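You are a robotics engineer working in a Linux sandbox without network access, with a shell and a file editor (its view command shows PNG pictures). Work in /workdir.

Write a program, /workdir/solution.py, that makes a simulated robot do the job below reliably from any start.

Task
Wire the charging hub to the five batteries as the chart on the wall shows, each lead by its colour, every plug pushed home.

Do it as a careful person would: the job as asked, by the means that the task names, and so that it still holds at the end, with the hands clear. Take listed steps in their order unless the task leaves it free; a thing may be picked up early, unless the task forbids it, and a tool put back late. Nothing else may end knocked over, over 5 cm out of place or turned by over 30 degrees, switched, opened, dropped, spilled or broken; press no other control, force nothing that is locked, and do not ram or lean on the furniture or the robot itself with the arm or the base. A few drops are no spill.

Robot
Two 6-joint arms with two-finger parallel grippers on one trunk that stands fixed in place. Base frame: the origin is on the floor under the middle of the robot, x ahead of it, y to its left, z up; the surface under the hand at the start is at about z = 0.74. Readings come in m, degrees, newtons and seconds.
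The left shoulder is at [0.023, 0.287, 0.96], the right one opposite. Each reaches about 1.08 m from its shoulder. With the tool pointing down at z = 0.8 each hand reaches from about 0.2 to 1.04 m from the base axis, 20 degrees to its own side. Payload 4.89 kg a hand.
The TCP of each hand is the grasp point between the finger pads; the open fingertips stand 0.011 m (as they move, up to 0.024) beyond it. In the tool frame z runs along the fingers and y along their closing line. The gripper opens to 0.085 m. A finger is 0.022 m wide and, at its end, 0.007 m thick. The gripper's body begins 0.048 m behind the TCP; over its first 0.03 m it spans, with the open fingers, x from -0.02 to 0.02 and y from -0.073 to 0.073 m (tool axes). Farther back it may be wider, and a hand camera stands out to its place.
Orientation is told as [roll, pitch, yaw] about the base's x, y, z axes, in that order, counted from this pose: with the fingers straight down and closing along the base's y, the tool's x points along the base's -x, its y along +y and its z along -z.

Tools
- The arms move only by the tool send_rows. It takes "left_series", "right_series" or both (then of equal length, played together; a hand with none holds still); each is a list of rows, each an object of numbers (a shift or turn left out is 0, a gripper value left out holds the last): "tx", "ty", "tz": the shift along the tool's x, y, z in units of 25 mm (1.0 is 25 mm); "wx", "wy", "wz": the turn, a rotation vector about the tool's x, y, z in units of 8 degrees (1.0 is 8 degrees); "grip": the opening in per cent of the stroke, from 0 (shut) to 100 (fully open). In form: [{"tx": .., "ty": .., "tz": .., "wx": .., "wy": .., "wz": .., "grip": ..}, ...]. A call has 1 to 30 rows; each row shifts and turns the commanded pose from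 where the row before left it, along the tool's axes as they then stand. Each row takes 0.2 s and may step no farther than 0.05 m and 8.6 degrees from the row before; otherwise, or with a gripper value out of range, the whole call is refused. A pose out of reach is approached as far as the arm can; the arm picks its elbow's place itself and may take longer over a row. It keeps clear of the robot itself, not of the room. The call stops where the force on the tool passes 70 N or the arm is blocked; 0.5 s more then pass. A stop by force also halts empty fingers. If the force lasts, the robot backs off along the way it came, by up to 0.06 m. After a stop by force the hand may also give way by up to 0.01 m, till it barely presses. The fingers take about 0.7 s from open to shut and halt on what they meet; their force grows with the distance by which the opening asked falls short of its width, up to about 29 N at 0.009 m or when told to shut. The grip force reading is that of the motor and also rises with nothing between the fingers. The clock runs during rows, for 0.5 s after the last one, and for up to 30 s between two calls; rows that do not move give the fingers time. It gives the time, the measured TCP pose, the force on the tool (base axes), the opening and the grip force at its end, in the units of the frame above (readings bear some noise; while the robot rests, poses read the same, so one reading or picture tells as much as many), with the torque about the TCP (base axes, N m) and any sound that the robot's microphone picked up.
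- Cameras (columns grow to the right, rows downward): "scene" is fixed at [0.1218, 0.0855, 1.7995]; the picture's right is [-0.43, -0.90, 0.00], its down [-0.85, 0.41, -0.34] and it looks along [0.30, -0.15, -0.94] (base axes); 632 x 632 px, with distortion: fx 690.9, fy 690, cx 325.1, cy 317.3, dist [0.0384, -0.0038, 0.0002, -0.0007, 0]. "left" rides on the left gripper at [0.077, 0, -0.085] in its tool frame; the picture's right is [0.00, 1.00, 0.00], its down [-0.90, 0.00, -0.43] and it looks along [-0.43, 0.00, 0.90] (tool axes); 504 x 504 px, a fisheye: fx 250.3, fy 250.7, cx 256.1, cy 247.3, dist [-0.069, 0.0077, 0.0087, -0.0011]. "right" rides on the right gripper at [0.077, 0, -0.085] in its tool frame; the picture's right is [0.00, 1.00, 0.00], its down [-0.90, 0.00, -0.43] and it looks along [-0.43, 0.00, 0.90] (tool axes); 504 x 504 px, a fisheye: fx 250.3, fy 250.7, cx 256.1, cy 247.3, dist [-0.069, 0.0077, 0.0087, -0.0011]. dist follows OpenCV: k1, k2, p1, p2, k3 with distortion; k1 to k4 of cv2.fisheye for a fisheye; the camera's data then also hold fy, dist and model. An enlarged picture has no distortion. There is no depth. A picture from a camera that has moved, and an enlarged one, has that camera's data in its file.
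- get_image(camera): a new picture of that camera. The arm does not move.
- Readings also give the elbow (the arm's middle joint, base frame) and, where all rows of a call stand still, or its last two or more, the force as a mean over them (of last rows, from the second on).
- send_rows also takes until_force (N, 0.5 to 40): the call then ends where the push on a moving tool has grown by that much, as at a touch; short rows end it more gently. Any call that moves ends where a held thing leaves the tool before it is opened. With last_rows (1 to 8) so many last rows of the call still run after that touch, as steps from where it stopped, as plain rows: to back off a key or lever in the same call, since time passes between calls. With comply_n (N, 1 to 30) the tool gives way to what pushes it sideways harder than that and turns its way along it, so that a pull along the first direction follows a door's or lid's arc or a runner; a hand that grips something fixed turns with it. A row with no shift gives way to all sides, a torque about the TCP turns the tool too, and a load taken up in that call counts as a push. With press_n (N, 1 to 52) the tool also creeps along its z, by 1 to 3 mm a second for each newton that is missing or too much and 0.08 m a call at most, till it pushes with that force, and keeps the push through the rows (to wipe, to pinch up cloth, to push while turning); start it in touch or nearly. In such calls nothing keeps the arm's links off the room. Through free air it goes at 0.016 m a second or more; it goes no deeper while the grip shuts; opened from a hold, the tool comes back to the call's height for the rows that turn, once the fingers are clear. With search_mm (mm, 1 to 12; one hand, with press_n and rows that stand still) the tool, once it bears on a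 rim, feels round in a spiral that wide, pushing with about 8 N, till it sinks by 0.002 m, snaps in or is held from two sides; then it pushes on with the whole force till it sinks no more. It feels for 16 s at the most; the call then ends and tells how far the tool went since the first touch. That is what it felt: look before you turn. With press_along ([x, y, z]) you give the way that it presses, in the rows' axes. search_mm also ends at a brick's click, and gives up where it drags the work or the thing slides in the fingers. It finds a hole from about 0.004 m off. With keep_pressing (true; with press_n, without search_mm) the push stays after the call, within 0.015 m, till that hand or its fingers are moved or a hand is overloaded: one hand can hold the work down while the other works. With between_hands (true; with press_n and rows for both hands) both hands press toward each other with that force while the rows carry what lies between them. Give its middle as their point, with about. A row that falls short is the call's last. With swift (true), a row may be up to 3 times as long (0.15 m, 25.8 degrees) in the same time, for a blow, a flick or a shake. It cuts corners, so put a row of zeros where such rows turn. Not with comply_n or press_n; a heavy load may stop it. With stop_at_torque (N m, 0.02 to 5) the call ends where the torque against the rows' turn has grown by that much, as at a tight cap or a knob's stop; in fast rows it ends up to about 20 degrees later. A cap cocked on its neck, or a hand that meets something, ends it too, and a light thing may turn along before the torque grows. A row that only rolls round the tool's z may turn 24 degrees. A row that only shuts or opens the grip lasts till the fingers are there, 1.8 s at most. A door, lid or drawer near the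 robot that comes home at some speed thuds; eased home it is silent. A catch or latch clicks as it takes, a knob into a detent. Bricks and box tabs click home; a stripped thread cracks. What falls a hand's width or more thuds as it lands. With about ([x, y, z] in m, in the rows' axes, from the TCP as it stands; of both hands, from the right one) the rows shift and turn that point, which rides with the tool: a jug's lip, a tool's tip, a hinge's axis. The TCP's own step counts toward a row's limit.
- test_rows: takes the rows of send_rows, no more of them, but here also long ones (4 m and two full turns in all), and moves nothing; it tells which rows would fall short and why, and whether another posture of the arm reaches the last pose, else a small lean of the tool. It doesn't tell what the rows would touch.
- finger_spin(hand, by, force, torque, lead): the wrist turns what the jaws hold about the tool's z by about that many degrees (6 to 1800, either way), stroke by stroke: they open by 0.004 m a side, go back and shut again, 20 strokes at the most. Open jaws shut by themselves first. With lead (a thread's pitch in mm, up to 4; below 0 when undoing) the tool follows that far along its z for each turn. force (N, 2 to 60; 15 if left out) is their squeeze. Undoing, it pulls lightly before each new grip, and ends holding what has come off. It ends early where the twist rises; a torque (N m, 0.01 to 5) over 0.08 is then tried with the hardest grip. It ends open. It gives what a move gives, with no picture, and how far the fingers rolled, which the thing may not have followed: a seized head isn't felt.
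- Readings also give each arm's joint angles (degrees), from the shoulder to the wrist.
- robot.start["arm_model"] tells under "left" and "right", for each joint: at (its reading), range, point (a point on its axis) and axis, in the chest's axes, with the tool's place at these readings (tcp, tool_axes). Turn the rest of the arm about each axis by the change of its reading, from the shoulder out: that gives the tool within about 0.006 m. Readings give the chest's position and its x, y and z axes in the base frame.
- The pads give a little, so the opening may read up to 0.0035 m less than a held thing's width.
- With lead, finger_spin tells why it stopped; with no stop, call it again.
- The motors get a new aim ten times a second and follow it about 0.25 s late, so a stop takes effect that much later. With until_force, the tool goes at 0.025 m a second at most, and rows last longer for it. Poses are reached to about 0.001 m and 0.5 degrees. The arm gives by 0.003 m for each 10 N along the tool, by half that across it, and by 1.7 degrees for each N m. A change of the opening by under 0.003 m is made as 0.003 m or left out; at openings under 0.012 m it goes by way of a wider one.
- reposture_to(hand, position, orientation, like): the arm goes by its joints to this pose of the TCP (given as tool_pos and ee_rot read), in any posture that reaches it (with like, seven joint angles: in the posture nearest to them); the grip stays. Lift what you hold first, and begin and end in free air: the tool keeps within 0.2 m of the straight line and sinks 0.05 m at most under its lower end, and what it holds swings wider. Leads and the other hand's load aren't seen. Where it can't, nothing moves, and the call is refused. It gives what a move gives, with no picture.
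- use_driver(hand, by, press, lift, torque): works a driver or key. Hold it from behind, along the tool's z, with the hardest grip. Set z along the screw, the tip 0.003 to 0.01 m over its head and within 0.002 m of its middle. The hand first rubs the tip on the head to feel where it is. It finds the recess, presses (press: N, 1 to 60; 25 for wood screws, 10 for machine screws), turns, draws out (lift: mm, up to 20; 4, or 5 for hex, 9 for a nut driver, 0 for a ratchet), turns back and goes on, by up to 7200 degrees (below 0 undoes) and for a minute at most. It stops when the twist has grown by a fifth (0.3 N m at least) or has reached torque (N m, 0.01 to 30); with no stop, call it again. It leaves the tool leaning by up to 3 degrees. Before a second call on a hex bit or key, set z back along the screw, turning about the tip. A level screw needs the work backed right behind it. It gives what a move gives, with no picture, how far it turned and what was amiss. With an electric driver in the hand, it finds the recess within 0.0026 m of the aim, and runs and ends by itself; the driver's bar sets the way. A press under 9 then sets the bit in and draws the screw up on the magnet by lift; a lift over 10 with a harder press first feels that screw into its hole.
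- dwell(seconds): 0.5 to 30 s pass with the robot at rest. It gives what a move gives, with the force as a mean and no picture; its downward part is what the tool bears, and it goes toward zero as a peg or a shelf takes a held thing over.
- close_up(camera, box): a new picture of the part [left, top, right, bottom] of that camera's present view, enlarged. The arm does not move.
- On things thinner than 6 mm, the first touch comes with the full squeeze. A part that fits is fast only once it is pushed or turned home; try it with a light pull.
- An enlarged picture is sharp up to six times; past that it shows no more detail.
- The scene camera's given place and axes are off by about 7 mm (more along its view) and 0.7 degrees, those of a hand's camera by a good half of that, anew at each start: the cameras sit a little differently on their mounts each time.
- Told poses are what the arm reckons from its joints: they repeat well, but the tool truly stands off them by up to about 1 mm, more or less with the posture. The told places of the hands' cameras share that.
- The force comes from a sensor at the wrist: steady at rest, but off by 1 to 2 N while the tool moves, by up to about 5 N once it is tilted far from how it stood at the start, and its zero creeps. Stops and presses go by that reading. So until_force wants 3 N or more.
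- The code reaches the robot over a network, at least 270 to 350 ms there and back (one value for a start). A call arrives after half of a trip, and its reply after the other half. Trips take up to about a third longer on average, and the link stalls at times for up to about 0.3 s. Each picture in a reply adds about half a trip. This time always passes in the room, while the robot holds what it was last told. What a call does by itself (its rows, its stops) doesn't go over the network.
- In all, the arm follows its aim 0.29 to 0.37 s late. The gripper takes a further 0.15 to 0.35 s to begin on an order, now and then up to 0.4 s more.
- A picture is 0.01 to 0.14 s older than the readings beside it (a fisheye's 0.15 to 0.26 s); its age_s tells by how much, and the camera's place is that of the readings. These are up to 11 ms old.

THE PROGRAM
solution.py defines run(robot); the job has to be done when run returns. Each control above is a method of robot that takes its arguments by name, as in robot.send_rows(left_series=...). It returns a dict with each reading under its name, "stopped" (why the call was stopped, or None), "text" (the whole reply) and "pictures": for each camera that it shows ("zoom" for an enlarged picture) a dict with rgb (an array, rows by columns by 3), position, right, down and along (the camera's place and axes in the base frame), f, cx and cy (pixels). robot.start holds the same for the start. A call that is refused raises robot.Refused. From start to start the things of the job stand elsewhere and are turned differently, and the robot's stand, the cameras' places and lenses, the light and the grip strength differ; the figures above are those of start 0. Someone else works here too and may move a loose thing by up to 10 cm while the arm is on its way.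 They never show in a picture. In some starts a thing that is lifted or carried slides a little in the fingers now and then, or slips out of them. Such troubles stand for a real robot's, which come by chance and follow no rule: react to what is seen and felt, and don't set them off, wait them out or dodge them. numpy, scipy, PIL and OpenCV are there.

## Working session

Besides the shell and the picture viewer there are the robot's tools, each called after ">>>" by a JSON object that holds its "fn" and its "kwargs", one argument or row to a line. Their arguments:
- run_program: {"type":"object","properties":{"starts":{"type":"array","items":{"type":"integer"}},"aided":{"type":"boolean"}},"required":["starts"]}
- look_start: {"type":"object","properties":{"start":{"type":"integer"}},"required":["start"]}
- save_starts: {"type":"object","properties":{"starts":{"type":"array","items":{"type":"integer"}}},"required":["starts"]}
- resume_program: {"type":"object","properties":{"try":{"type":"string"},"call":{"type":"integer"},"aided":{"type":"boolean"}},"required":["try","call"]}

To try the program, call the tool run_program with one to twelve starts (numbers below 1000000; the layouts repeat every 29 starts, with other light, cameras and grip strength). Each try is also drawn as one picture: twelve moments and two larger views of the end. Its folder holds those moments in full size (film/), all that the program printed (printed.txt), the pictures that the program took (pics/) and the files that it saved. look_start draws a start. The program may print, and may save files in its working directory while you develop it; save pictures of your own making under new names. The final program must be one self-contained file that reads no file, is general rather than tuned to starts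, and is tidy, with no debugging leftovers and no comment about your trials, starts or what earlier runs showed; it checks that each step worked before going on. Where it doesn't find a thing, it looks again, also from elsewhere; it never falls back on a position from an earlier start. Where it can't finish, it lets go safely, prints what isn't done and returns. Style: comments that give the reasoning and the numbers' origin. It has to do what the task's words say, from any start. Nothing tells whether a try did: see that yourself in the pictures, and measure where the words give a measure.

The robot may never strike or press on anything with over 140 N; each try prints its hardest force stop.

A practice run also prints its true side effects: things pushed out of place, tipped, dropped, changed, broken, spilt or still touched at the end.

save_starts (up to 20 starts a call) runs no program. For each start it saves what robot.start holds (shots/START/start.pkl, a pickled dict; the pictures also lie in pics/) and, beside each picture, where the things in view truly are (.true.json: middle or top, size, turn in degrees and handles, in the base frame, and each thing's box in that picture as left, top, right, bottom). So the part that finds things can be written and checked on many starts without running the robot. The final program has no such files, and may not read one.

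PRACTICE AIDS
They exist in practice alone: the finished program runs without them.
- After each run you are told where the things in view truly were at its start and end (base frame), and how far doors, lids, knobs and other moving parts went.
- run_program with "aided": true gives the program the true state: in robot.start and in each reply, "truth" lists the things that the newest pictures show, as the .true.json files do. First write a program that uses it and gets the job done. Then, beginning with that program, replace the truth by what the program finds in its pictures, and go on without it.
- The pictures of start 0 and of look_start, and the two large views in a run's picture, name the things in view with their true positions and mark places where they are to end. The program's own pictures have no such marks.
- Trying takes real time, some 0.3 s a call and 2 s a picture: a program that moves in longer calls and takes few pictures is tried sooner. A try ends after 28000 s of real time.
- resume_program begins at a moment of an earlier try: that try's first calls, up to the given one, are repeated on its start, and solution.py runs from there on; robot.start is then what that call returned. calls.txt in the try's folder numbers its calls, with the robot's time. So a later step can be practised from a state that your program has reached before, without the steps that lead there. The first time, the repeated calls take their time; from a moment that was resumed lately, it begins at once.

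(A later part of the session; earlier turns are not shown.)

```bash
cd /workdir; sed -n 520,760p dev/src/p4_job.py
```

```text
        A fingertip sweeps across, just higher than a flat plug.  The cord's twist
        may turn the plug back, so a second try should go to the other side.
        """
        arm.open(opening)
        start = standing_on(self.bench + BODY_THICKNESS + 0.0012, arm.command.position,
                            arm.command.angles, opening)
        end = start.shifted(side * 0.026 * turned(start.angles[0])[:, 1])
        if self.clearance(end, opening) > 0.002:
            arm.move(start, end, step=0.004)

    def move_aside(self, plug):
        """Pinch a plug anyhow and lay it on a free place."""
        found = self.approach(plug, self.pinches)
        if not found:
            return False
        (arm, pose, opening), plug, _ = found
        if self.touch_down(arm, pose, beyond=0.0) < 0.003:
            self.seize(arm, plug)
        if not arm.holds(BODY_THICKNESS):
            self.let_go(arm, opening)
            return False
        self.put_down(arm, self.lift(arm, plug), plug)
        return True

    def drag_out(self, plug):
        """Draw a plug that lies too near the ports outward under the fingertips.

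        They grip its top only a little better than the bench grips its underside.
        So they go slowly, and stop before they can have slipped to within 5 mm of
        its edge, where they would roll it over.
        """
        found = self.approach(plug, self.presses)
        if found:
            (arm, pose, _), plug, _ = found
            if -0.0025 < self.touch_down(arm, pose) < 0.006:
                spare = (pose.position - plug.middle)[0] + PAD_HALF_WIDTH + plug.kind.width / 2 - 0.005
                arm.shift(-0.002 * Z)       # about 7 N
                arm.shift(-np.clip(2 * spare, 0.01, 0.029) * X, step=0.001, until_force=12)
            arm.move(self.raised(arm.command))
        return bool(found)

    def tow_routes(self, plug):
        """(hold on the cord, where to take it), nearest to the plug first."""
        foreign, places = self.top.foreign(plug.colour), self.free_places(plug)
        anchor, slants = self.anchor(plug.key), [(0, 0), (6, 0), (-6, 0)]
        for cord in self.top.trace_cord(plug)[2:50:2]:
            if not cord.shows or self.top.cut_out(foreign, cord.point, cord.heading, (0.03, 0.038)).any():
                continue
            arm = self.arm_at(cord.point)
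            yaw = (cord.heading + 100) % 180 - 100      # a cord can be gripped either way round
            hold = next(self.holds_at(arm, cord.point, [yaw], slants, 0.018), None)
            for place in places if hold else []:
                way = place - plug.middle
                turn = (heading_of(-way) - cord.heading + 180) % 360 - 180
                if abs(turn) > 65 or np.linalg.norm(way) < 0.035:
                    continue
                # The plug trails behind the fingers, so they go on past its new place.
                beyond = place + np.linalg.norm(cord.point - plug.middle) * unit(way)
                if beyond[0] > self.middle[0] - 0.05 or anchor is not None and (
                        np.linalg.norm(beyond - anchor) > 0.85 * (CORD_LENGTH - cord.length)):
                    continue
                end = standing_on(self.bench + 0.008, beyond, (yaw + turn, 0, 0), hold.opening)
                if arm.has_room(end) and self.clearance(end, hold.opening) > 0.005:
                    yield hold, end
                    break

    def tow(self, plug):
        """Pull a plug to a free place by its cord."""
        for (arm, pose, opening), end in islice(self.tow_routes(plug), 6):
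            self.make_room(arm, end)
            path = pose.shifted(0.02 * Z), end.shifted(0.015 * Z), end
            if arm.can_reach(self.raised(pose), *path) and self.go_over(arm, pose, opening):
                if self.touch_down(arm, self.onto_cord(arm, pose, plug.colour)) < 0.002:
                    arm.close()
                    if arm.opening < 2 * CORD_RADIUS + 0.001 and arm.move(path[0]):
                        arm.move(*path[1:], until_force=6)      # in case the cord is caught
                self.let_go(arm, opening)
                return True
        return False

    def onto_cord(self, arm, pose, colour):
        """The pose, shifted sideways to where a look from above shows the cord."""
        point = np.append(pose.point(FINGERTIP * Z)[:2], self.bench + CORD_RADIUS)
        top = TopView([arm.zoom(point, 0.04)], point, (0.08, 0.08), 0.001)
        across = top.cut_out(top.strength[colour], point, pose.angles[0], (0.016, 0.04)).mean(1)
        score, (right, _) = best_match(cv2.blur(across[None], (3, 1)))
        shifted = pose.shifted(-right * top.resolution * turned(pose.angles[0])[:, 1])
        return shifted if score > 0.3 and self.clearance(shifted, arm.opening) > 0.002 else pose

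    # Plugging in

    def plug_in(self, arm, held):
        """Push a held plug home in its port and let go; false if it stays in the hand."""
        kind, seated = held.kind, self.seated(held.key)
        port, (ahead, left, _) = seated.front, seated.axes.T

        def pose_at(tip):
            return holding(held, tip - kind.blade * ahead, seated.heading)

        def tip_miss():
            return held.carried(ORIGIN, arm.pose).tip - port

        def fits():
            return (held and arm.holds(kind.width)
                    and self.clearance(pose_at(port + kind.blade * ahead), kind.width) > 0.0005)

        # From here the camera sees plug and port in one picture, so that its own
        # errors drop out.  A leaning hand must hold the plug lower for that.
        look_from = pose_at(port - 0.012 * ahead - 0.00015 * abs(held.pitch) * Z)
        if not (arm.holds(kind.width) and self.clearance(look_from, kind.width) > 0.002
                and self.carry(arm, held, look_from)):
            return False
        held, view = self.measure_hold(arm, held, HELD)
        seen_port = find_port(view, kind, port, 0.004, margin=0.001)
        port = port if seen_port is None else (port + seen_port) / 2
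        # A port takes a blade that is about 1 mm off, so these aims cover twice that.
        for number, (aside, up) in enumerate(((0, 0), (0, 0), (0, -1.4), (0, 1.4), (1, 0), (-1, 0))):
            if number:
                # Touching the face above the port tells the camera how far away the plug is.
                arm.move(pose_at(port - 0.006 * ahead + 0.005 * Z))
                arm.shift(0.014 * ahead, step=0.0012, until_force=TOUCH)
                held, _ = self.measure_hold(arm, held, SLID,
                                            lambda plug: (plug.tip - port) @ ahead / 0.0004)
                arm.shift(-0.005 * ahead)
            if not fits():
                return False
            aim = 0.001 * (aside * left + up * Z)
            arm.move(pose_at(port + aim - 0.006 * ahead))
            arm.shift(aim - 0.003 * ahead - tip_miss())     # the arm misses by up to 1 mm
            if self.push_home(arm, kind, ahead, lambda: tip_miss() @ ahead):
                self.let_go(arm, kind.width + 2 * GRIP_PLAY)
                self.plugged.add(held.key)
                return True
        return False

    @staticmethod
    def measure_hold(arm, held, spread, contact=None):
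        """How the plug sits in the fingers now, for it may have slid; and the picture."""
        guess = held.carried(ORIGIN, arm.pose)
        view = arm.zoom(guess.ahead(-0.012), 0.032)
        seen, share = Outline(view, guess).fit(guess, spread, contact)
        return seen.carried(arm.pose, ORIGIN) if share > 0.4 else None, view

    @staticmethod
    def push_home(arm, kind, ahead, depth):
        """Push the plug in; true if it is fast, else it is drawn out again.

        Only if a light push gets the blade into the port follows a firm one,
        just over the 30 N that a plug may need.  A plug that snaps is home; if
        none is heard, it must be deep enough and stand a light pull.
        """
        arm.shift((kind.blade + 0.006 - depth()) * ahead, step=0.0012, until_force=12)
        if depth() > 0.001 and not arm.heard_snap:
            arm.shift(0.018 * ahead, step=0.0012, until_force=31)
        snapped = arm.heard_snap
        arm.relax()
        if snapped:
            return True
        deep = depth() > kind.blade - 0.0015
        pull = {"step": 0.0015, "until_force": 6} if deep else {}
        return not arm.shift(-(depth() + 0.006) * ahead, **pull) and deep and arm.holds(kind.width)

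    def plug_in_again(self, plug):
        """Take a plug out that sits short in its port, and push it in anew."""
        self.tries[plug.key] += 1
        arm, opening = self.arms[plug.kind], plug.kind.width + 2 * GRIP_PLAY
        pose = standing_on(plug.middle[2] - BODY_THICKNESS / 2, plug.ahead(-GRIP_PLACE),
                           (plug.heading, 0, 0), opening)
        self.withdraw()
        if not self.go_over(arm, pose, opening):
            return
        if self.touch_down(arm, pose, beyond=0.0) < 0.003:
            self.seize(arm, plug)
        if not arm.holds(plug.kind.width):
            self.let_go(arm, opening)
            return
        held = gripped(plug, arm)
        arm.shift(-0.015 * plug.axes[:, 0], step=0.003)
        self.plugged.discard(plug.key)
        del self.short[plug.key]
        if not self.plug_in(arm, held):
            self.put_down(arm, held, plug.moved((-0.07, 0, BODY_THICKNESS / 2 - PORT_HEIGHT)))

    # The whole

    def work_on(self, plug):
        """One step for this plug: plug it in, or make it easier to take."""
        key = plug.key
        self.tries[key] += 1
        if self.misses[key] >= 2:
            self.moves[key] += 1
            ways = self.move_aside, self.drag_out, self.tow
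            if any(way(plug) for way in (ways if self.moves[key] % 4 else ways[::-1])):
                self.misses[key] = 0
                return
        grip = self.pick_up(plug)
        self.misses[key] = 0 if grip else self.misses[key] + 1
        if grip and not self.plug_in(*grip):
            self.put_down(*grip, plug)

    def wire(self):
        self.find_ports()
        self.learn_colours()
        self.find_chart()
        for _ in range(len(self.chart) * MAX_TRIES):
            loose = self.loose_plugs()
            if loose:
                self.work_on(max(loose, key=lambda plug: self.urgency(plug, loose)))
                continue
            believed = set(self.plugged)
            if self.inspect():
                return
            short = [plug for key, plug in self.short.items() if self.tries[key] < MAX_TRIES]
            if short:
                self.plug_in_again(short[0])
            elif believed <= self.plugged:
                break
        raise GiveUp("some plugs could not be found, gripped or pushed home")

    def stand_clear(self):
        """End with open hands, well above everything."""
        for arm in self.arms.values():
            if arm.shut:
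                self.let_go(arm, arm.opening + 2 * GRIP_PLAY)
        if self.middle is not None:
            self.withdraw()


def run(robot):
    job = Job(robot)
    try:
        job.wire()
    except (GiveUp, robot.Refused) as reason:
        print(f"Stopped early: {reason}.")
        for colour, kind in ((colour, kind) for colour in COLOURS for kind in KINDS):
            if (colour, kind) not in job.plugged - job.short.keys():
                print(f"Not done: the {colour} lead's {kind.name} plug is not home in its port.")
    job.stand_clear()
```

```bash
cd /workdir; cat dev/src/p1_base.py
```

```text
"""Wire the charging hub to the five batteries as the chart on the wall shows.

The hands first find both rows of ports, which also calibrates their cameras,
and read the chart.  Then the program loops: it looks over the bench, picks the
plug that is best done next, frees it if need be, grips it, measures how it
sits in the fingers, pushes it home and checks that it is home.

Lengths are in metres, angles in degrees, forces in newtons.  Sizes of hub,
batteries and plugs are measured from enlarged pictures; sizes of the gripper
come from the robot's description.
"""
from collections import Counter, namedtuple
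from dataclasses import dataclass, replace
from functools import lru_cache
from itertools import islice

import cv2
import numpy as np
from scipy.optimize import least_squares
from scipy.spatial.transform import Rotation

X, Y, Z = np.eye(3)

# --- The robot ---------------------------------------------------------------
ROW_SHIFT, ROW_TURN = 0.025, 8.0    # units of a row
MAX_ROWS = 30
STROKE = 0.0853                     # opening at grip 100
FINGERTIP = 0.024                   # nearly shut fingers end this far beyond the TCP
PAD_HALF_WIDTH, PAD_THICKNESS = 0.011, 0.007
CAMERA_PLACE = np.array([0.077, 0.0, -0.085])
WRIST_DISTANCE = 0.24               # from the TCP back to the wrist's joints
# The nearly shut gripper, as felt by touch: height above the fingertips, how far
# it stands out there beyond a pad's face, and its half width along the tool's x.
GRIPPER_OUTLINE = ((0.0, 0.020, 0.039, 0.051, 0.072, 0.090),
                   (0.007, 0.015, 0.020, 0.032, 0.046, 0.055),
                   (0.011, 0.0145, 0.0145, 0.0145, 0.0175, 0.020))
FINGERS_DOWN = np.diag([-1.0, 1.0, -1.0])

# --- The things --------------------------------------------------------------
BENCH_GUESS = 0.74                  # as told; corrected once the ports are found
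PORT_HEIGHT = 0.036                 # of every port's middle above the bench
WALL_DISTANCE = 0.16                # behind the ports
BODY_LENGTH, BODY_THICKNESS, BODY_ROUNDING = 0.030, 0.009, 0.002    # of both kinds of plug
SLEEVE_LENGTH, SLEEVE_RADII = 0.010, (0.0037, 0.0025)
BLADE_THICKNESS = 0.004
CORD_LENGTH, CORD_RADIUS = 0.5, 0.00175

# A kind of plug, with the station that takes it.  The station is a box (length
# along the row, depth, height); a port is a frame round a hole, each given as
# (width, height), and shades are the grey levels of face, frame and hole.
Kind = namedtuple("Kind", "name hand width blade max_tilt labels pitch box frame hole shades")
WIDE = Kind("wide", "left", 0.017, 0.009, 10.0, "12345", 0.038, (0.220, 0.050, 0.062),
            (0.0143, 0.0070), (0.0130, 0.0057), (45, 100, 25))
SMALL = Kind("small", "right", 0.013, 0.006, 13.0, "ABCDE", 0.056, (0.266, 0.042, 0.084),
             (0.0110, 0.0055), (0.0097, 0.0042), (110, 75, 15))
KINDS = (WIDE, SMALL)

# Colours as log(R/G) + i log(B/G), counted from the bench's own colour, so that
# a camera's exposure and colour cast drop out.  GREY is anything colourless.
COLOURS = {"red": 0.74 + 0.08j, "orange": 0.49 - 0.42j, "yellow": 0.09 - 0.88j,
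           "green": -0.55 - 0.28j, "blue": -0.44 + 0.61j}
GREY = -0.10 + 0.13j

# --- The way of working ------------------------------------------------------
GRIP_PLACE = 0.021      # pads' middle behind the body's front: 6 mm of room at the port
GRIP_PLAY = 0.003       # on either side of a plug before the fingers shut
TRAVEL_HEIGHT = 0.125   # TCP above the bench: fingertips 17 mm above the batteries
NEAR_FACE = 0.065       # an upright hand can't grip a plug that lies nearer to the ports
TOUCH = 4.0             # the least force that the wrist tells from its noise, and a bit
MAX_TRIES = 16          # steps for one plug: a few ways of freeing it, and second tries


class GiveUp(Exception):
    """Something that the whole job needs could not be found."""


# --- Geometry ----------------------------------------------------------------
def unit(vector):
    return vector / max(np.linalg.norm(vector), 1e-9)


def turned(yaw, tilt=0.0, lean=0.0):
    """Axes (as columns) that head along yaw, rolled by tilt, nose up by lean."""
    return Rotation.from_euler("ZXY", [yaw, tilt, -lean], degrees=True).as_matrix()


def angles_of(axes, near_yaw=0.0):
    """The inverse of turned(), with the yaw taken within 180 of near_yaw."""
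    yaw, tilt, pitch = Rotation.from_matrix(axes).as_euler("ZXY", degrees=True)
    return np.array([near_yaw + (yaw - near_yaw + 180) % 360 - 180, tilt, -pitch])


def heading_of(way):
    return np.degrees(np.arctan2(way[1], way[0]))


def plane_grid(size, resolution):
    """Coordinates of the pixels of a centred picture: to the right, downward."""
    counts = np.round(np.array(size) / resolution / 2).astype(int)
    return np.meshgrid(*(np.arange(-n, n + 1) * resolution for n in counts))


class Pose:
    """A place of the TCP with the tool's yaw, tilt and lean.

    Yaw is where a held plug points, with the camera behind it.  Lean tips the
    top of the tool back toward the camera, tilt tips it to the right.
    """

    def __init__(self, position, angles=(0.0, 0.0, 0.0)):
        self.position = np.array(position, float)
        self.angles = np.array(angles, float)
        self.axes = turned(*self.angles) @ FINGERS_DOWN

    def shifted(self, shift):
        return Pose(self.position + shift, self.angles)

    def at_height(self, z):
        return self.shifted((z - self.position[2]) * Z)

    def point(self, local):
        return self.position + np.asarray(local) @ self.axes.T

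    def gap(self, other):
        """A distance between poses, with a degree counted as a millimetre."""
        return (np.linalg.norm(self.position - other.position)
                + 0.001 * np.linalg.norm(self.angles - other.angles))


ORIGIN = Pose((0.0, 0.0, 0.0))


def looking_at(target, distance, yaw, slant, tilt=0.0):
    """The pose whose camera sees the target at this slant from straight down.

    The target comes to lie 21 degrees off the tool's z: near the middle of the
    picture, and clear of the fingertips, which begin at 31.
    """
    pose = Pose(target, (yaw, tilt, slant - 21.0))
    sight = np.array([-np.sin(np.radians(21.0)), 0.0, np.cos(np.radians(21.0))])
    return pose.shifted(-pose.axes @ (CAMERA_PLACE + distance * sight))


# --- Pictures ----------------------------------------------------------------
class View:
    """A picture with its camera, put right by the error of the camera's mount."""

    def __init__(self, picture, mount_error, bench_chroma=0j):
        self.picture, self.rgb, self.bench_chroma = picture, picture["rgb"], bench_chroma
        told = np.array([picture["right"], picture["down"], picture["along"]])
        self.origin = picture["position"] + mount_error[:3] @ told
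        self.axes = Rotation.from_rotvec(mount_error[3:]).as_matrix().T @ told
        self.focal = np.array([picture["f"], picture.get("fy", picture["f"])])
        self.centre = np.array([picture["cx"], picture["cy"]])

    def project(self, points):
        local = (np.asarray(points) - self.origin) @ self.axes.T
        across, along = local[..., :2], local[..., 2:]
        if self.picture.get("model") == "fisheye":
            radius = np.maximum(np.linalg.norm(across, axis=-1, keepdims=True), 1e-9)
            angle = np.arctan2(radius, along)
            bent = angle * np.polyval([*self.picture["dist"][::-1], 1.0], angle ** 2)
            return across * bent / radius * self.focal + self.centre
        return across / np.maximum(along, 1e-6) * self.focal + self.centre

    def pixel_size(self, point):
        return np.linalg.norm(point - self.origin) / self.focal[0]

    def onto_plane(self, point, axis, level):
        """Where the line of sight through a point meets the plane axis . p = level."""
        sight = point - self.origin
        return self.origin + sight * (level - self.origin @ axis) / (sight @ axis)

    def rectify(self, centre, right, down, size, resolution):
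        """The picture as if it were painted on a plane and seen square on."""
        a, b = plane_grid(size, resolution)
        pixels = self.project(centre + a[..., None] * right + b[..., None] * down)
        return cv2.remap(self.rgb, pixels.astype(np.float32), None, cv2.INTER_LINEAR)


def chroma(rgb):
    log = np.log(rgb.astype(np.float32) + 8)    # the 8 tames the noise of dark parts
    return log[..., 0] - log[..., 1] + 1j * (log[..., 2] - log[..., 1])


def colour_strengths(rgb, bench_chroma):
    """For each lead colour a picture that is about 1 on it and 0 elsewhere."""
    tint = chroma(rgb) - bench_chroma
    references = np.array(list(COLOURS.values()), np.complex64)[:, None, None]
    nearest = (tint * np.conj(references / abs(references))).real.argmax(0)
    strength = np.minimum((tint / references).real, ((tint - GREY) / (references - GREY)).real)
    return {colour: np.where(nearest == i, strength[i].clip(0), 0).astype(np.float32)
            for i, colour in enumerate(COLOURS)}


def best_match(scores):
    """The highest score and its place (right, down) from the middle, in pixels."""
    row, column = np.unravel_index(scores.argmax(), scores.shape)
    place = np.array([column, row], float)
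    for axis, line, index in ((0, scores[row], column), (1, scores[:, column], row)):
        if 0 < index < len(line) - 1:
            before, peak, after = line[index - 1:index + 2]
            place[axis] += 0.5 * (before - after) / min(before - 2 * peak + after, -1e-9)
    return float(scores[row, column]), place - (np.array(scores.shape[::-1]) - 1) / 2


# --- Arms --------------------------------------------------------------------
class Arm:
    """One arm with its gripper and camera.

    pose is what the arm last reported.  command is where it has been sent,
    which is what rows count from; the two differ while the tool presses.
    """

    def __init__(self, robot, name):
        self.robot, self.name = robot, name
        self.side = 1 if name == "left" else -1
        self.shoulder = np.add(robot.start["chest position"],
                               robot.start["arm_model"][name]["point"][0])
        self.mount_error = np.zeros(6)
        self.bench_chroma = 0j
        self.shut = False
        self.read(robot.start, 0.0)
        self.command = self.pose
        lens = robot.start["pictures"][name]
        self.lens_axes = np.array([lens["right"], lens["down"], lens["along"]]) @ self.pose.axes

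    def read(self, reply, near_yaw):
        turn = Rotation.from_euler("xyz", reply[self.name + "_ee_rot"], degrees=True)
        self.pose = Pose(reply[self.name + "_tool_pos"], angles_of(turn.as_matrix(), near_yaw))
        self.force = np.array(reply[self.name + "_contact_force"])
        self.opening = reply[self.name + "_gripper_width"]
        self.heard_snap = "snap" in reply.get("text", "")

    def follow(self, reply, poses):
        """Take in the reply to rows that led through the poses; true if it got there."""
        start, goal = self.command, poses[-1]
        self.read(reply, poses[len(poses) // 2].angles[0])
        miss = self.pose.position - goal.position
        arrived = (np.linalg.norm(miss) < 0.008
                   and max(abs(self.pose.angles - goal.angles)) < 3 and not reply["stopped"])
        if reply["stopped"] and "lies on the row's line" in reply["stopped"]:
            nearest = min([start, *poses], key=lambda pose: pose.gap(self.pose))
            line = unit(goal.position - start.position)
            self.command = nearest.shifted(line * (line @ (self.pose.position - nearest.position)))
        elif not reply["stopped"] and np.linalg.norm(self.force) > max(3, 1000 * np.linalg.norm(miss)):
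            self.command = goal     # it presses on something; the arm gives by 0.3 mm a newton
        elif arrived and goal.gap(self.pose) < 0.003:
            # Half of a small miss is the arm's scatter, half an error of this bookkeeping.
            self.command = Pose(goal.position + miss / 2, (goal.angles + self.pose.angles) / 2)
        else:       # stopped, or out of reach: the robot counts on from where the tool is
            self.command = self.pose
        return arrived

    def steps(self, path, step=0.045, swing=7.0):
        """The path cut into poses that are no more than a row apart."""
        poses = []
        for start, goal in zip([self.command, *path], path):
            way, turn = goal.position - start.position, goal.angles - start.angles
            count = int(max(np.linalg.norm(way) / step, np.linalg.norm(turn) / swing)) + 1
            poses += [Pose(start.position + share * way, start.angles + share * turn)
                      for share in np.arange(1, count + 1) / count]
        return poses

    def rows(self, poses):
        rows = []
        for last, pose in zip([self.command, *poses], poses):
            shift = (pose.position - last.position) @ last.axes / ROW_SHIFT
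            turn = Rotation.from_matrix(last.axes.T @ pose.axes).as_rotvec(degrees=True) / ROW_TURN
            rows.append(dict(zip(("tx", "ty", "tz", "wx", "wy", "wz"), map(float, (*shift, *turn)))))
        return rows

    def move(self, *path, opening=None, step=0.045, **options):
        """Go through the poses; true if the arm got to the last one."""
        return play({self: self.steps(path, step)}, opening, **options)

    def shift(self, way, **options):
        return self.move(self.command.shifted(way), **options)

    def relax(self):
        """Stop pressing on whatever the tool touches."""
        if np.linalg.norm(self.force) > TOUCH:
            self.move(self.pose)

    def open(self, opening):
        self.shut = False
        self.move(self.command, opening=opening)

    def close(self):
        self.shut = True
        self.move(self.command, opening=0.0)

    def holds(self, width):
        """Whether something at least about that wide keeps the shut fingers apart."""
        return self.shut and self.opening > width - 0.0015

    def has_room(self, pose):
        """Whether the wrist stays clear of the robot's shoulder and trunk.

        The limits are those at which test_rows begins to refuse; this is only
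        a quick filter, and can_reach has the last word.
        """
        wrist = pose.point([0.0, 0.0, -WRIST_DISTANCE])
        return 0.278 < np.hypot(*(wrist - self.shoulder)[:2]) < 0.74 and wrist[0] > 0.225

    def can_reach(self, *path):
        rows = self.rows(self.steps(path, 0.15, 30.0))
        reply = self.robot.test_rows(**{self.name + "_series": rows})
        return not any("fall short" in key for key in reply)

    def look(self):
        picture = self.robot.get_image(camera=self.name)["pictures"][self.name]
        return View(picture, self.mount_error, self.bench_chroma)

    def zoom(self, point, radius):
        """An enlarged picture of all that lies within the radius of a point."""
        right, down, along = self.lens_axes @ self.pose.axes.T
        lens = dict(self.robot.start["pictures"][self.name], right=right, down=down,
                    along=along, position=self.pose.point(CAMERA_PLACE))
        view = View(lens, self.mount_error)
        half = np.clip(radius / view.pixel_size(point), 42, 200)    # 42 px: six times
        middle = np.clip(view.project(point), half, view.rgb.shape[0] - half)
        box = [int(v) for v in (*(middle - half), *(middle + half))]
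        picture = self.robot.close_up(camera=self.name, box=box)["pictures"]["zoom"]
        return View(picture, self.mount_error, self.bench_chroma)


def play(steps, opening=None, **options):
    """Lead one or both arms through their poses; true if they all got there."""
    count = max(map(len, steps.values()))
    for first in range(0, count, MAX_ROWS):
        numbers = range(first, min(first + MAX_ROWS, count))
        part = {arm: [poses[min(n, len(poses) - 1)] for n in numbers] for arm, poses in steps.items()}
        series = {arm.name + "_series": arm.rows(poses) for arm, poses in part.items()}
        if opening is not None:
            for rows in series.values():
                rows[0]["grip"] = float(np.clip(100 * opening / STROKE, 0, 100))
        reply = next(iter(steps)).robot.send_rows(**series, **options)
        if not all([arm.follow(reply, poses) for arm, poses in part.items()]):
            return False
    return True


def move_together(paths, opening=None):
    return play({arm: arm.steps(path) for arm, path in paths.items()}, opening)


def gripper_points(opening):
    """Points on the fingers, their links, the camera and the wrist, in the tool's axes."""
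    heights = np.linspace(0, GRIPPER_OUTLINE[0][-1], 13)
    across = np.interp(heights, GRIPPER_OUTLINE[0], GRIPPER_OUTLINE[1]) + opening / 2
    along = np.interp(heights, GRIPPER_OUTLINE[0], GRIPPER_OUTLINE[2])
    fingers = [(i * x, j * y, FINGERTIP - h) for h, x, y in zip(heights, along, across)
               for i in (-1, 0, 1) for j in np.linspace(-1, 1, 9)]
    camera = [(x, y, -0.072) for x in (0.055, 0.085, 0.115) for y in (-0.022, 0.0, 0.022)]
    wrist = [(radius * np.cos(phase), radius * np.sin(phase), -back)
             for back, radius in ((0.09, 0.045), (0.12, 0.045), (0.15, 0.05), (WRIST_DISTANCE, 0.09))
             for phase in np.radians(range(0, 360, 30))]
    return np.array(fingers + camera + wrist)
```

```bash
cd /workdir; cat dev/src/p3_plugs.py; cat dev/off.py
```

```text
# --- Plugs -------------------------------------------------------------------
@dataclass(frozen=True, eq=False)
class Plug:
    """A plug's pose: the middle of its body's front, and axes ahead, left, up."""
    colour: str
    kind: Kind
    front: np.ndarray
    axes: np.ndarray

    @property
    def key(self):
        return self.colour, self.kind

    @property
    def heading(self):
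        return heading_of(self.axes[:, 0])

    @property
    def pitch(self):
        return np.degrees(np.arcsin(self.axes[2, 0]))

    @property
    def roll(self):
        return np.degrees(np.arctan2(self.axes[2, 1], self.axes[2, 2]))

    @property
    def on_its_side(self):
        return abs(self.roll) > 45

    @property
    def middle(self):
        return self.ahead(-BODY_LENGTH / 2)

    @property
    def tip(self):
        return self.ahead(self.kind.blade)

    @property
    def tail(self):
        return self.ahead(-BODY_LENGTH - SLEEVE_LENGTH)

    def ahead(self, distance):
        return self.front + distance * self.axes[:, 0]

    def width_between(self, tilt):
        """The most that its body can measure between pads of this tilt."""
        doubt = 15 if abs(self.roll) > 3 else 0     # a picture tells a roll only roughly
        angles = np.radians(self.roll - tilt + np.linspace(-doubt, doubt, 7))
        core = np.array([self.kind.width, BODY_THICKNESS]) - 2 * BODY_ROUNDING
        return max(core @ np.abs([np.cos(angles), np.sin(angles)])) + 2 * BODY_ROUNDING

    def solids(self):
        return [self.front + points @ self.axes.T for points in plug_solids(self.kind)]

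    def lowest(self):
        return min(self.solids()[0][:, 2].min(), self.tip[2] - BLADE_THICKNESS / 2)

    def moved(self, shift, turn=(0.0, 0.0, 0.0)):
        """Shifted along its own axes and turned about its middle."""
        axes = self.axes @ Rotation.from_rotvec(turn, degrees=True).as_matrix()
        front = self.middle + self.axes @ shift + BODY_LENGTH / 2 * axes[:, 0]
        return replace(self, front=front, axes=axes)

    def carried(self, start, end):
        """This plug after a ride with the tool from one pose to another."""
        turn = end.axes @ start.axes.T
        return replace(self, front=end.position + turn @ (self.front - start.position),
                       axes=turn @ self.axes)


@lru_cache(maxsize=None)
def plug_solids(kind):
    """Points on a plug's convex parts: rounded body, sleeve, start of the cord."""
    signs = np.array([(i, j, k) for i in (-1, 1) for j in (-1, 1) for k in (-1, 1)])
    arc = np.array([unit(np.array(v, float)) for v in np.ndindex(3, 3, 3) if max(v) == 2])
    core = np.array([BODY_LENGTH, kind.width, BODY_THICKNESS]) / 2 - BODY_ROUNDING
    body = (signs[:, None] * (core + BODY_ROUNDING * arc)).reshape(-1, 3) - BODY_LENGTH / 2 * X
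    phase = np.linspace(0, 2 * np.pi, 16, endpoint=False)[:, None]
    ring = np.cos(phase) * Y + np.sin(phase) * Z
    tail = BODY_LENGTH + SLEEVE_LENGTH
    sleeve = np.vstack([SLEEVE_RADII[0] * ring - BODY_LENGTH * X, SLEEVE_RADII[1] * ring - tail * X])
    cord = np.vstack([CORD_RADIUS * ring - tail * X, CORD_RADIUS * ring - (tail + 0.02) * X])
    return body, sleeve, cord


# A place on a cord: how far it is from the plug, and which way the plug lies.
CordPlace = namedtuple("CordPlace", "length point heading shows")


class TopView:
    """The lead colours on a level plane, seen from above with +x upward.

    Of two views, the first gives the left half and the second the right half.
    """

    def __init__(self, views, centre, size, resolution):
        self.views, self.centre, self.resolution = views, np.array(centre, float), resolution
        halves = [colour_strengths(view.rectify(self.centre, -Y, -X, size, resolution), view.bench_chroma)
                  for view in views]
        rows, columns = halves[0]["red"].shape
        self.middle = (np.array([columns, rows]) - 1) / 2
        self.strength = {
            colour: np.hstack([halves[0][colour][:, :columns // 2],
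                               halves[-1][colour][:, columns // 2:]]).clip(0, 1)
            for colour in COLOURS}

    def points(self, pixels):
        offset = (np.asarray(pixels) - self.middle) * self.resolution
        return self.centre - offset[..., :1] * Y - offset[..., 1:] * X

    def pixels(self, points):
        return self.middle - (np.asarray(points) - self.centre)[..., 1::-1] / self.resolution

    def sample(self, picture, points):
        pixels = self.pixels(points).astype(np.float32)
        return cv2.remap(picture, pixels.reshape(1, -1, 2), None, cv2.INTER_LINEAR).reshape(pixels.shape[:-1])

    def shows_at(self, point):
        """Where a point above the plane comes to lie in this picture."""
        return self.views[0 if point[1] > self.centre[1] else -1].onto_plane(point, Z, self.centre[2])

    def cut_out(self, picture, centre, heading, size):
        """A part of the picture, turned so that the heading points to the right."""
        half = np.round(np.array(size) / self.resolution / 2).astype(int)
        sin, cos = np.sin(np.radians(heading)), np.cos(np.radians(heading))
        turn = np.array([[-sin, cos], [-cos, -sin]])
        warp = np.column_stack([turn, self.pixels(centre) - turn @ half])
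        return cv2.warpAffine(picture, warp, tuple(2 * half + 1),
                              flags=cv2.INTER_LINEAR | cv2.WARP_INVERSE_MAP)

    def foreign(self, colour):
        """Where the leads of the other colours are."""
        others = [strength for name, strength in self.strength.items() if name != colour]
        return (np.max(others, axis=0) > 0.4).astype(np.float32)

    def thick(self, picture):
        """The parts of a picture of leads that are plugs: all that is over 9 mm wide."""
        width = int(0.0095 / self.resolution)
        return cv2.morphologyEx(picture, cv2.MORPH_OPEN, np.ones((width, width)))

    def crowding(self, plug):
        """What lies where the fingers must go: (blocked, cord at left, cord at right).

        Fingers can stand on a cord beside the plug, but neither on one that
        crosses the plug nor on another plug.
        """
        size, half_width = (0.05, 0.066), plug.kind.width / 2
        foreign = self.cut_out(self.foreign(plug.colour), self.shows_at(plug.ahead(-GRIP_PLACE)),
                               plug.heading, size)
        thick = self.thick(foreign)
        a, b = plane_grid(size, self.resolution)
        beside = abs(a) < PAD_HALF_WIDTH + 0.002
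        over = beside & (abs(b) < half_width - 0.0015)
        under_fingers = beside & (abs(b) < half_width + GRIP_PLAY + PAD_THICKNESS + 0.001)
        blocked = foreign[over].mean() > 0.05 or thick[under_fingers].mean() > 0.01
        return blocked, *(foreign[under_fingers & (side * b < 0)].mean() > 0.025 for side in (1, -1))

    def trace_cord(self, plug):
        """Follow the cord from a plug in steps of 6 mm for as long as it shows."""
        point, heading, places = self.shows_at(plug.tail), plug.heading, []
        turns, reach = np.arange(-32, 33, 4), np.arange(0.003, 0.02, 0.002)[:, None, None]
        for length in np.arange(0.006, CORD_LENGTH, 0.006):
            angles = np.radians(heading + turns)
            ways = -np.column_stack([np.cos(angles), np.sin(angles), 0 * angles])
            seen = self.sample(self.strength[plug.colour], point + reach * ways)
            best = np.argmax(seen.mean(0) - abs(turns) / 400)   # straight on where it is hidden
            point, heading = point + 0.006 * ways[best], heading + turns[best]
            places.append(CordPlace(length, point, heading, seen[:3, best].min() > 0.16))
            if len(places) > 8 and not any(place.shows for place in places[-9:]):
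                break
        while places and not places[-1].shows:
            places.pop()
        return places

    def covers(self, plug):
        """{colour: how near to the plug that lead lies on top of this one}."""
        places = [(0.0, plug.ahead(-back)) for back in np.arange(0.002, 0.04, 0.002)]
        places += [(place.length, place.point + forth * turned(place.heading)[:, 0])
                   for place in self.trace_cord(plug) if not place.shows for forth in (-0.001, 0.001, 0.003)]
        lengths, points = map(np.array, zip(*places))
        on_top = {colour: self.sample(strength, points) > 0.35
                  for colour, strength in self.strength.items() if colour != plug.colour}
        return {colour: lengths[seen].min() for colour, seen in on_top.items() if seen.any()}

    def plugs(self, colour):
        """The plugs of this colour, the most plug-like first.

        A disc of 11 mm nearly fits into a plug's body but not into a cord, so
        only the places that fill half of it need the full pattern.
        """
        a, b = plane_grid((0.011, 0.011), self.resolution)
        disc = (np.hypot(a, b) <= 0.0055).astype(np.float32)
        filled = cv2.filter2D(self.strength[colour], -1, disc / disc.sum())
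        found = []
        while len(found) < 4 and filled.max() > 0.5:
            peak = cv2.minMaxLoc(filled)[3]
            found.append(self.match_plug(colour, self.points(peak)))
            for place in (peak, self.pixels(found[-1][1].ahead(-0.02))):
                cv2.circle(filled, np.round(place).astype(int), int(0.026 / self.resolution), 0, -1)
        return [plug for score, plug in sorted(found, key=lambda item: -item[0]) if score > 0.72]

    def match_plug(self, colour, near):
        """Score and pose of the best fit of body, sleeve and start of cord.

        The pattern's width suits both kinds, which are told apart later.
        """
        width, half = 0.014, BODY_LENGTH / 2
        a, b = plane_grid((0.064, 0.032), self.resolution)
        half_width = np.select([a > half, a > -half, a > -half - SLEEVE_LENGTH],
                               [-1.0, width / 2, np.mean(SLEEVE_RADII)], CORD_RADIUS)
        pattern = ((half_width - abs(b)) / self.resolution + 0.5).clip(0, 1).astype(np.float32)
        pattern = cv2.GaussianBlur(pattern, (0, 0), 0.0012 / self.resolution)

        def fit(heading):
            part = self.cut_out(self.strength[colour], near, heading, (0.092, 0.044))
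            return *best_match(cv2.matchTemplate(part, pattern, cv2.TM_CCOEFF_NORMED)), heading

        rough = max(map(fit, range(-180, 180, 15)), key=lambda item: item[0])[2]
        score, place, heading = max(map(fit, range(rough - 9, rough + 10, 3)), key=lambda item: item[0])
        axes = turned(heading)
        front = near + axes @ [place[0] * self.resolution + half, -place[1] * self.resolution, 0]
        across = self.cut_out(self.strength[colour], front - half * axes[:, 0], heading, (0.016, 0.03))
        seen_width = (across.mean(1) > across.max() / 2).sum() * self.resolution
        return score, Plug(colour, WIDE if seen_width > WIDE.width - 0.001 else SMALL, front, axes)


def outside_distance(pixels, cloud):
    """How far the pixels lie outside the convex outline of a cloud of pixels."""
    hull = cloud[cv2.convexHull(cloud.astype(np.float32), returnPoints=False).ravel()]
    edges = np.roll(hull, -1, axis=0) - hull
    normals = edges[:, ::-1] * (1, -1) / np.maximum(np.linalg.norm(edges, axis=1), 1e-9)[:, None]
    return (pixels @ normals.T - (hull * normals).sum(1)).max(1)


# How far a plug may be from its guessed pose (ahead, left, up, roll, pitch, yaw),
# and by how much blur and shade may make its outline fatter or thinner.
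LYING = np.array([0.004, 0.004, 0.0005, 1.0, 3.0, 5.0, 0.0002])
TUMBLED = np.array([0.008, 0.006, 0.008, 25.0, 12.0, 10.0, 0.0001])
HELD = np.array([0.004, 0.001, 0.001, 8.0, 5.0, 1.0, 0.0004])
SLID = np.array([0.004, 0.001, 0.004, 8.0, 5.0, 1.0, 0.0004])
IN_PORT = np.array([0.002, 0.002, 0.001, 2.0, 3.0, 6.0, 0.0001])


class Outline:
    """The edge of a plug's colour in an enlarged picture, to fit its shape to."""

    def __init__(self, view, guess):
        self.view = view
        strength = colour_strengths(view.rgb, view.bench_chroma)[guess.colour]
        strength = cv2.GaussianBlur(strength, (0, 0), 1.0)
        inside = np.zeros(strength.shape, np.uint8)
        cv2.fillConvexPoly(inside, self.hull(guess).round().astype(np.int32), 1)
        level = np.percentile(strength[inside > 0], 75) if inside.any() else 0.0
        contours, _ = cv2.findContours((strength > level / 2).astype(np.uint8),
                                       cv2.RETR_EXTERNAL, cv2.CHAIN_APPROX_NONE)
        edge = np.vstack(contours)[::3, 0].astype(float) if level > 0.4 else np.zeros((0, 2))
        self.edge = edge[np.all((edge > 1) & (edge < np.array(strength.shape[::-1]) - 2), axis=1)]

    def hull(self, plug):
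        return cv2.convexHull(self.view.project(plug.solids()[0]).astype(np.float32))

    def distances(self, plug, fatness, pixels):
        """How far the pixels lie outside the plug, and the part that is nearest."""
        parts = [outside_distance(pixels, self.view.project(solid)) for solid in plug.solids()]
        return np.min(parts, axis=0) * self.view.pixel_size(plug.middle) + fatness, np.argmin(parts, axis=0)

    def fit(self, guess, spread, contact=None):
        """The plug that fits best, and the share of its outline that is borne out.

        One picture tells the distance poorly.  contact helps with that: given a
        plug, it tells how many tolerances that is off what it is known to touch.
        """
        def placed(values):
            steps = values * spread
            # Unbounded, the fatness would let one kind of plug pass for the other.
            return guess.moved(steps[:3], steps[3:6]), np.clip(values[6], -2.5, 2.5) * spread[6]

        def misfit(values, pixels, tolerance):
            plug, fatness = placed(values)
            errors = np.arctan(self.distances(plug, fatness, pixels)[0] / tolerance) * tolerance
            # Neighbouring pixels err alike: they count as 40 readings good to 0.2 mm.
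            return np.concatenate([errors / 0.0002 * np.sqrt(40 / len(pixels)), values,
                                   [contact(plug)] if contact else []])

        values = np.zeros(7)
        for tolerance in (min(0.003, spread[0]), 0.0008, 0.0003):
            distance, part = self.distances(*placed(values), self.edge)
            pixels = self.edge[(abs(distance) < 2.5 * tolerance) & (part < 2)]  # the cord may bend
            if len(pixels) < 20:
                return guess, 0.0
            values = least_squares(misfit, values, args=(pixels, tolerance), method="lm",
                                   xtol=1e-3, ftol=1e-3, max_nfev=120).x
        plug, fatness = placed(values)
        distance, part = self.distances(plug, fatness, self.edge)
        borne_out = 3 * np.sum((abs(distance) < 0.0005) & (part == 0))  # every third pixel is kept
        return plug, borne_out / cv2.arcLength(self.hull(plug), True)


def fit_loose_plug(view, rough, kinds, bench):
    """A loose plug's kind and pose, or None.

    Mostly it lies flat.  But its cord is springy and may turn it on its side or
    hold its tail up; then it still touches the bench somewhere.
    """
    def resting(kind, roll, pitch):
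        plug = replace(rough, kind=kind).moved(np.zeros(3), (0, -pitch, 0)).moved(np.zeros(3), (roll, 0, 0))
        seen_at = view.onto_plane(plug.middle, Z, plug.middle[2] + bench - plug.lowest())
        return replace(plug, front=plug.front + seen_at - plug.middle)

    def best(fits):
        return max(fits, key=lambda fit: fit[1])

    outline = Outline(view, rough)
    plug, share = best(outline.fit(resting(kind, 0, 0), LYING) for kind in kinds)
    if share < 0.8:
        other, other_share = best(
            outline.fit(resting(kind, roll, pitch), TUMBLED, lambda plug: (plug.lowest() - bench) / 0.001)
            for kind in kinds for roll, pitch in ((90, 0), (0, -15), (50, -15), (-50, -15)))
        if other_share > share + 0.08:      # more freedom always fits a little better
            plug, share = other, other_share
    if abs(plug.roll) > 90:     # both faces are alike
        plug = plug.moved(np.zeros(3), (180, 0, 0))
    return plug if share > 0.45 else None
import glob,pickle,time,sys
for f in sorted(glob.glob('/workdir/dev/src/p*.py')): exec(open(f).read())
np.set_printoptions(precision=4,suppress=True,linewidth=220)
KN={k.name:k for k in KINDS}
def L(f): return pickle.load(open(f,'rb'))
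def draw(view,plug,im=None,col=(255,255,255)):
    im=view.rgb.copy() if im is None else im
    for s in plug.solids()[:2]:
        cv2.polylines(im,[cv2.convexHull((view.project(s)*16).astype(np.int32))],True,col,1,cv2.LINE_AA,4)
    return im
def sheet(ims,cols,out,S=None):
    if S: ims=[cv2.resize(i,(S,int(S*i.shape[0]/i.shape[1])),interpolation=cv2.INTER_AREA) for i in ims]
    ims=list(ims)
    while len(ims)%cols: ims.append(ims[0]*0)
    cv2.imwrite(out,np.vstack([np.hstack(ims[i:i+cols]) for i in range(0,len(ims),cols)])[...,::-1])

def V(d): return View(d['picture'],d['err'],d['chroma'])
def roll(p): return np.degrees(np.arctan2(p.axes[2,1],p.axes[2,2]))

import types
def offline_job(run,n):
    """Job as it stood at the survey whose right-hand picture is number n."""
    dl,dr=L(glob.glob(f'/workdir/runs/{run}/v{n-1:03d}_look_left.pkl')[0]),L(glob.glob(f'/workdir/runs/{run}/v{n:03d}_look_right.pkl')[0])
    j=Job(types.SimpleNamespace(start=L('/workdir/shots/0/start.pkl')))
    j.ports={KN[k]:p for k,p in dl['ports'].items()}; j.middle=np.mean([p[2] for p in j.ports.values()],axis=0); j.bench=j.middle[2]-PORT_HEIGHT
    j.chart={(c,KN[k]):n for (c,k),n in dl['chart'].items()}; j.plugged={(c,KN[k]) for c,k in dl['home']}
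    j.withdraw=lambda **k:None; j.check_port=lambda key:None
    for arm,d in zip(j.arms.values(),(dl,dr)): arm.look=(lambda d=d:V(d))
    return j,j.survey()
def top_image(j):
    t=j.top; size=(1.26,0.4); h=[v.rectify(t.centre,-Y,-X,size,t.resolution) for v in t.views]; c=h[0].shape[1]//2
    return np.ascontiguousarray(np.hstack([h[0][:,:c],h[1][:,c:]]))
def dot(j,im,p,col=(255,255,255),r=1): cv2.circle(im,tuple(np.round(j.top.pixels(p)).astype(int)),r,col,-1)
```

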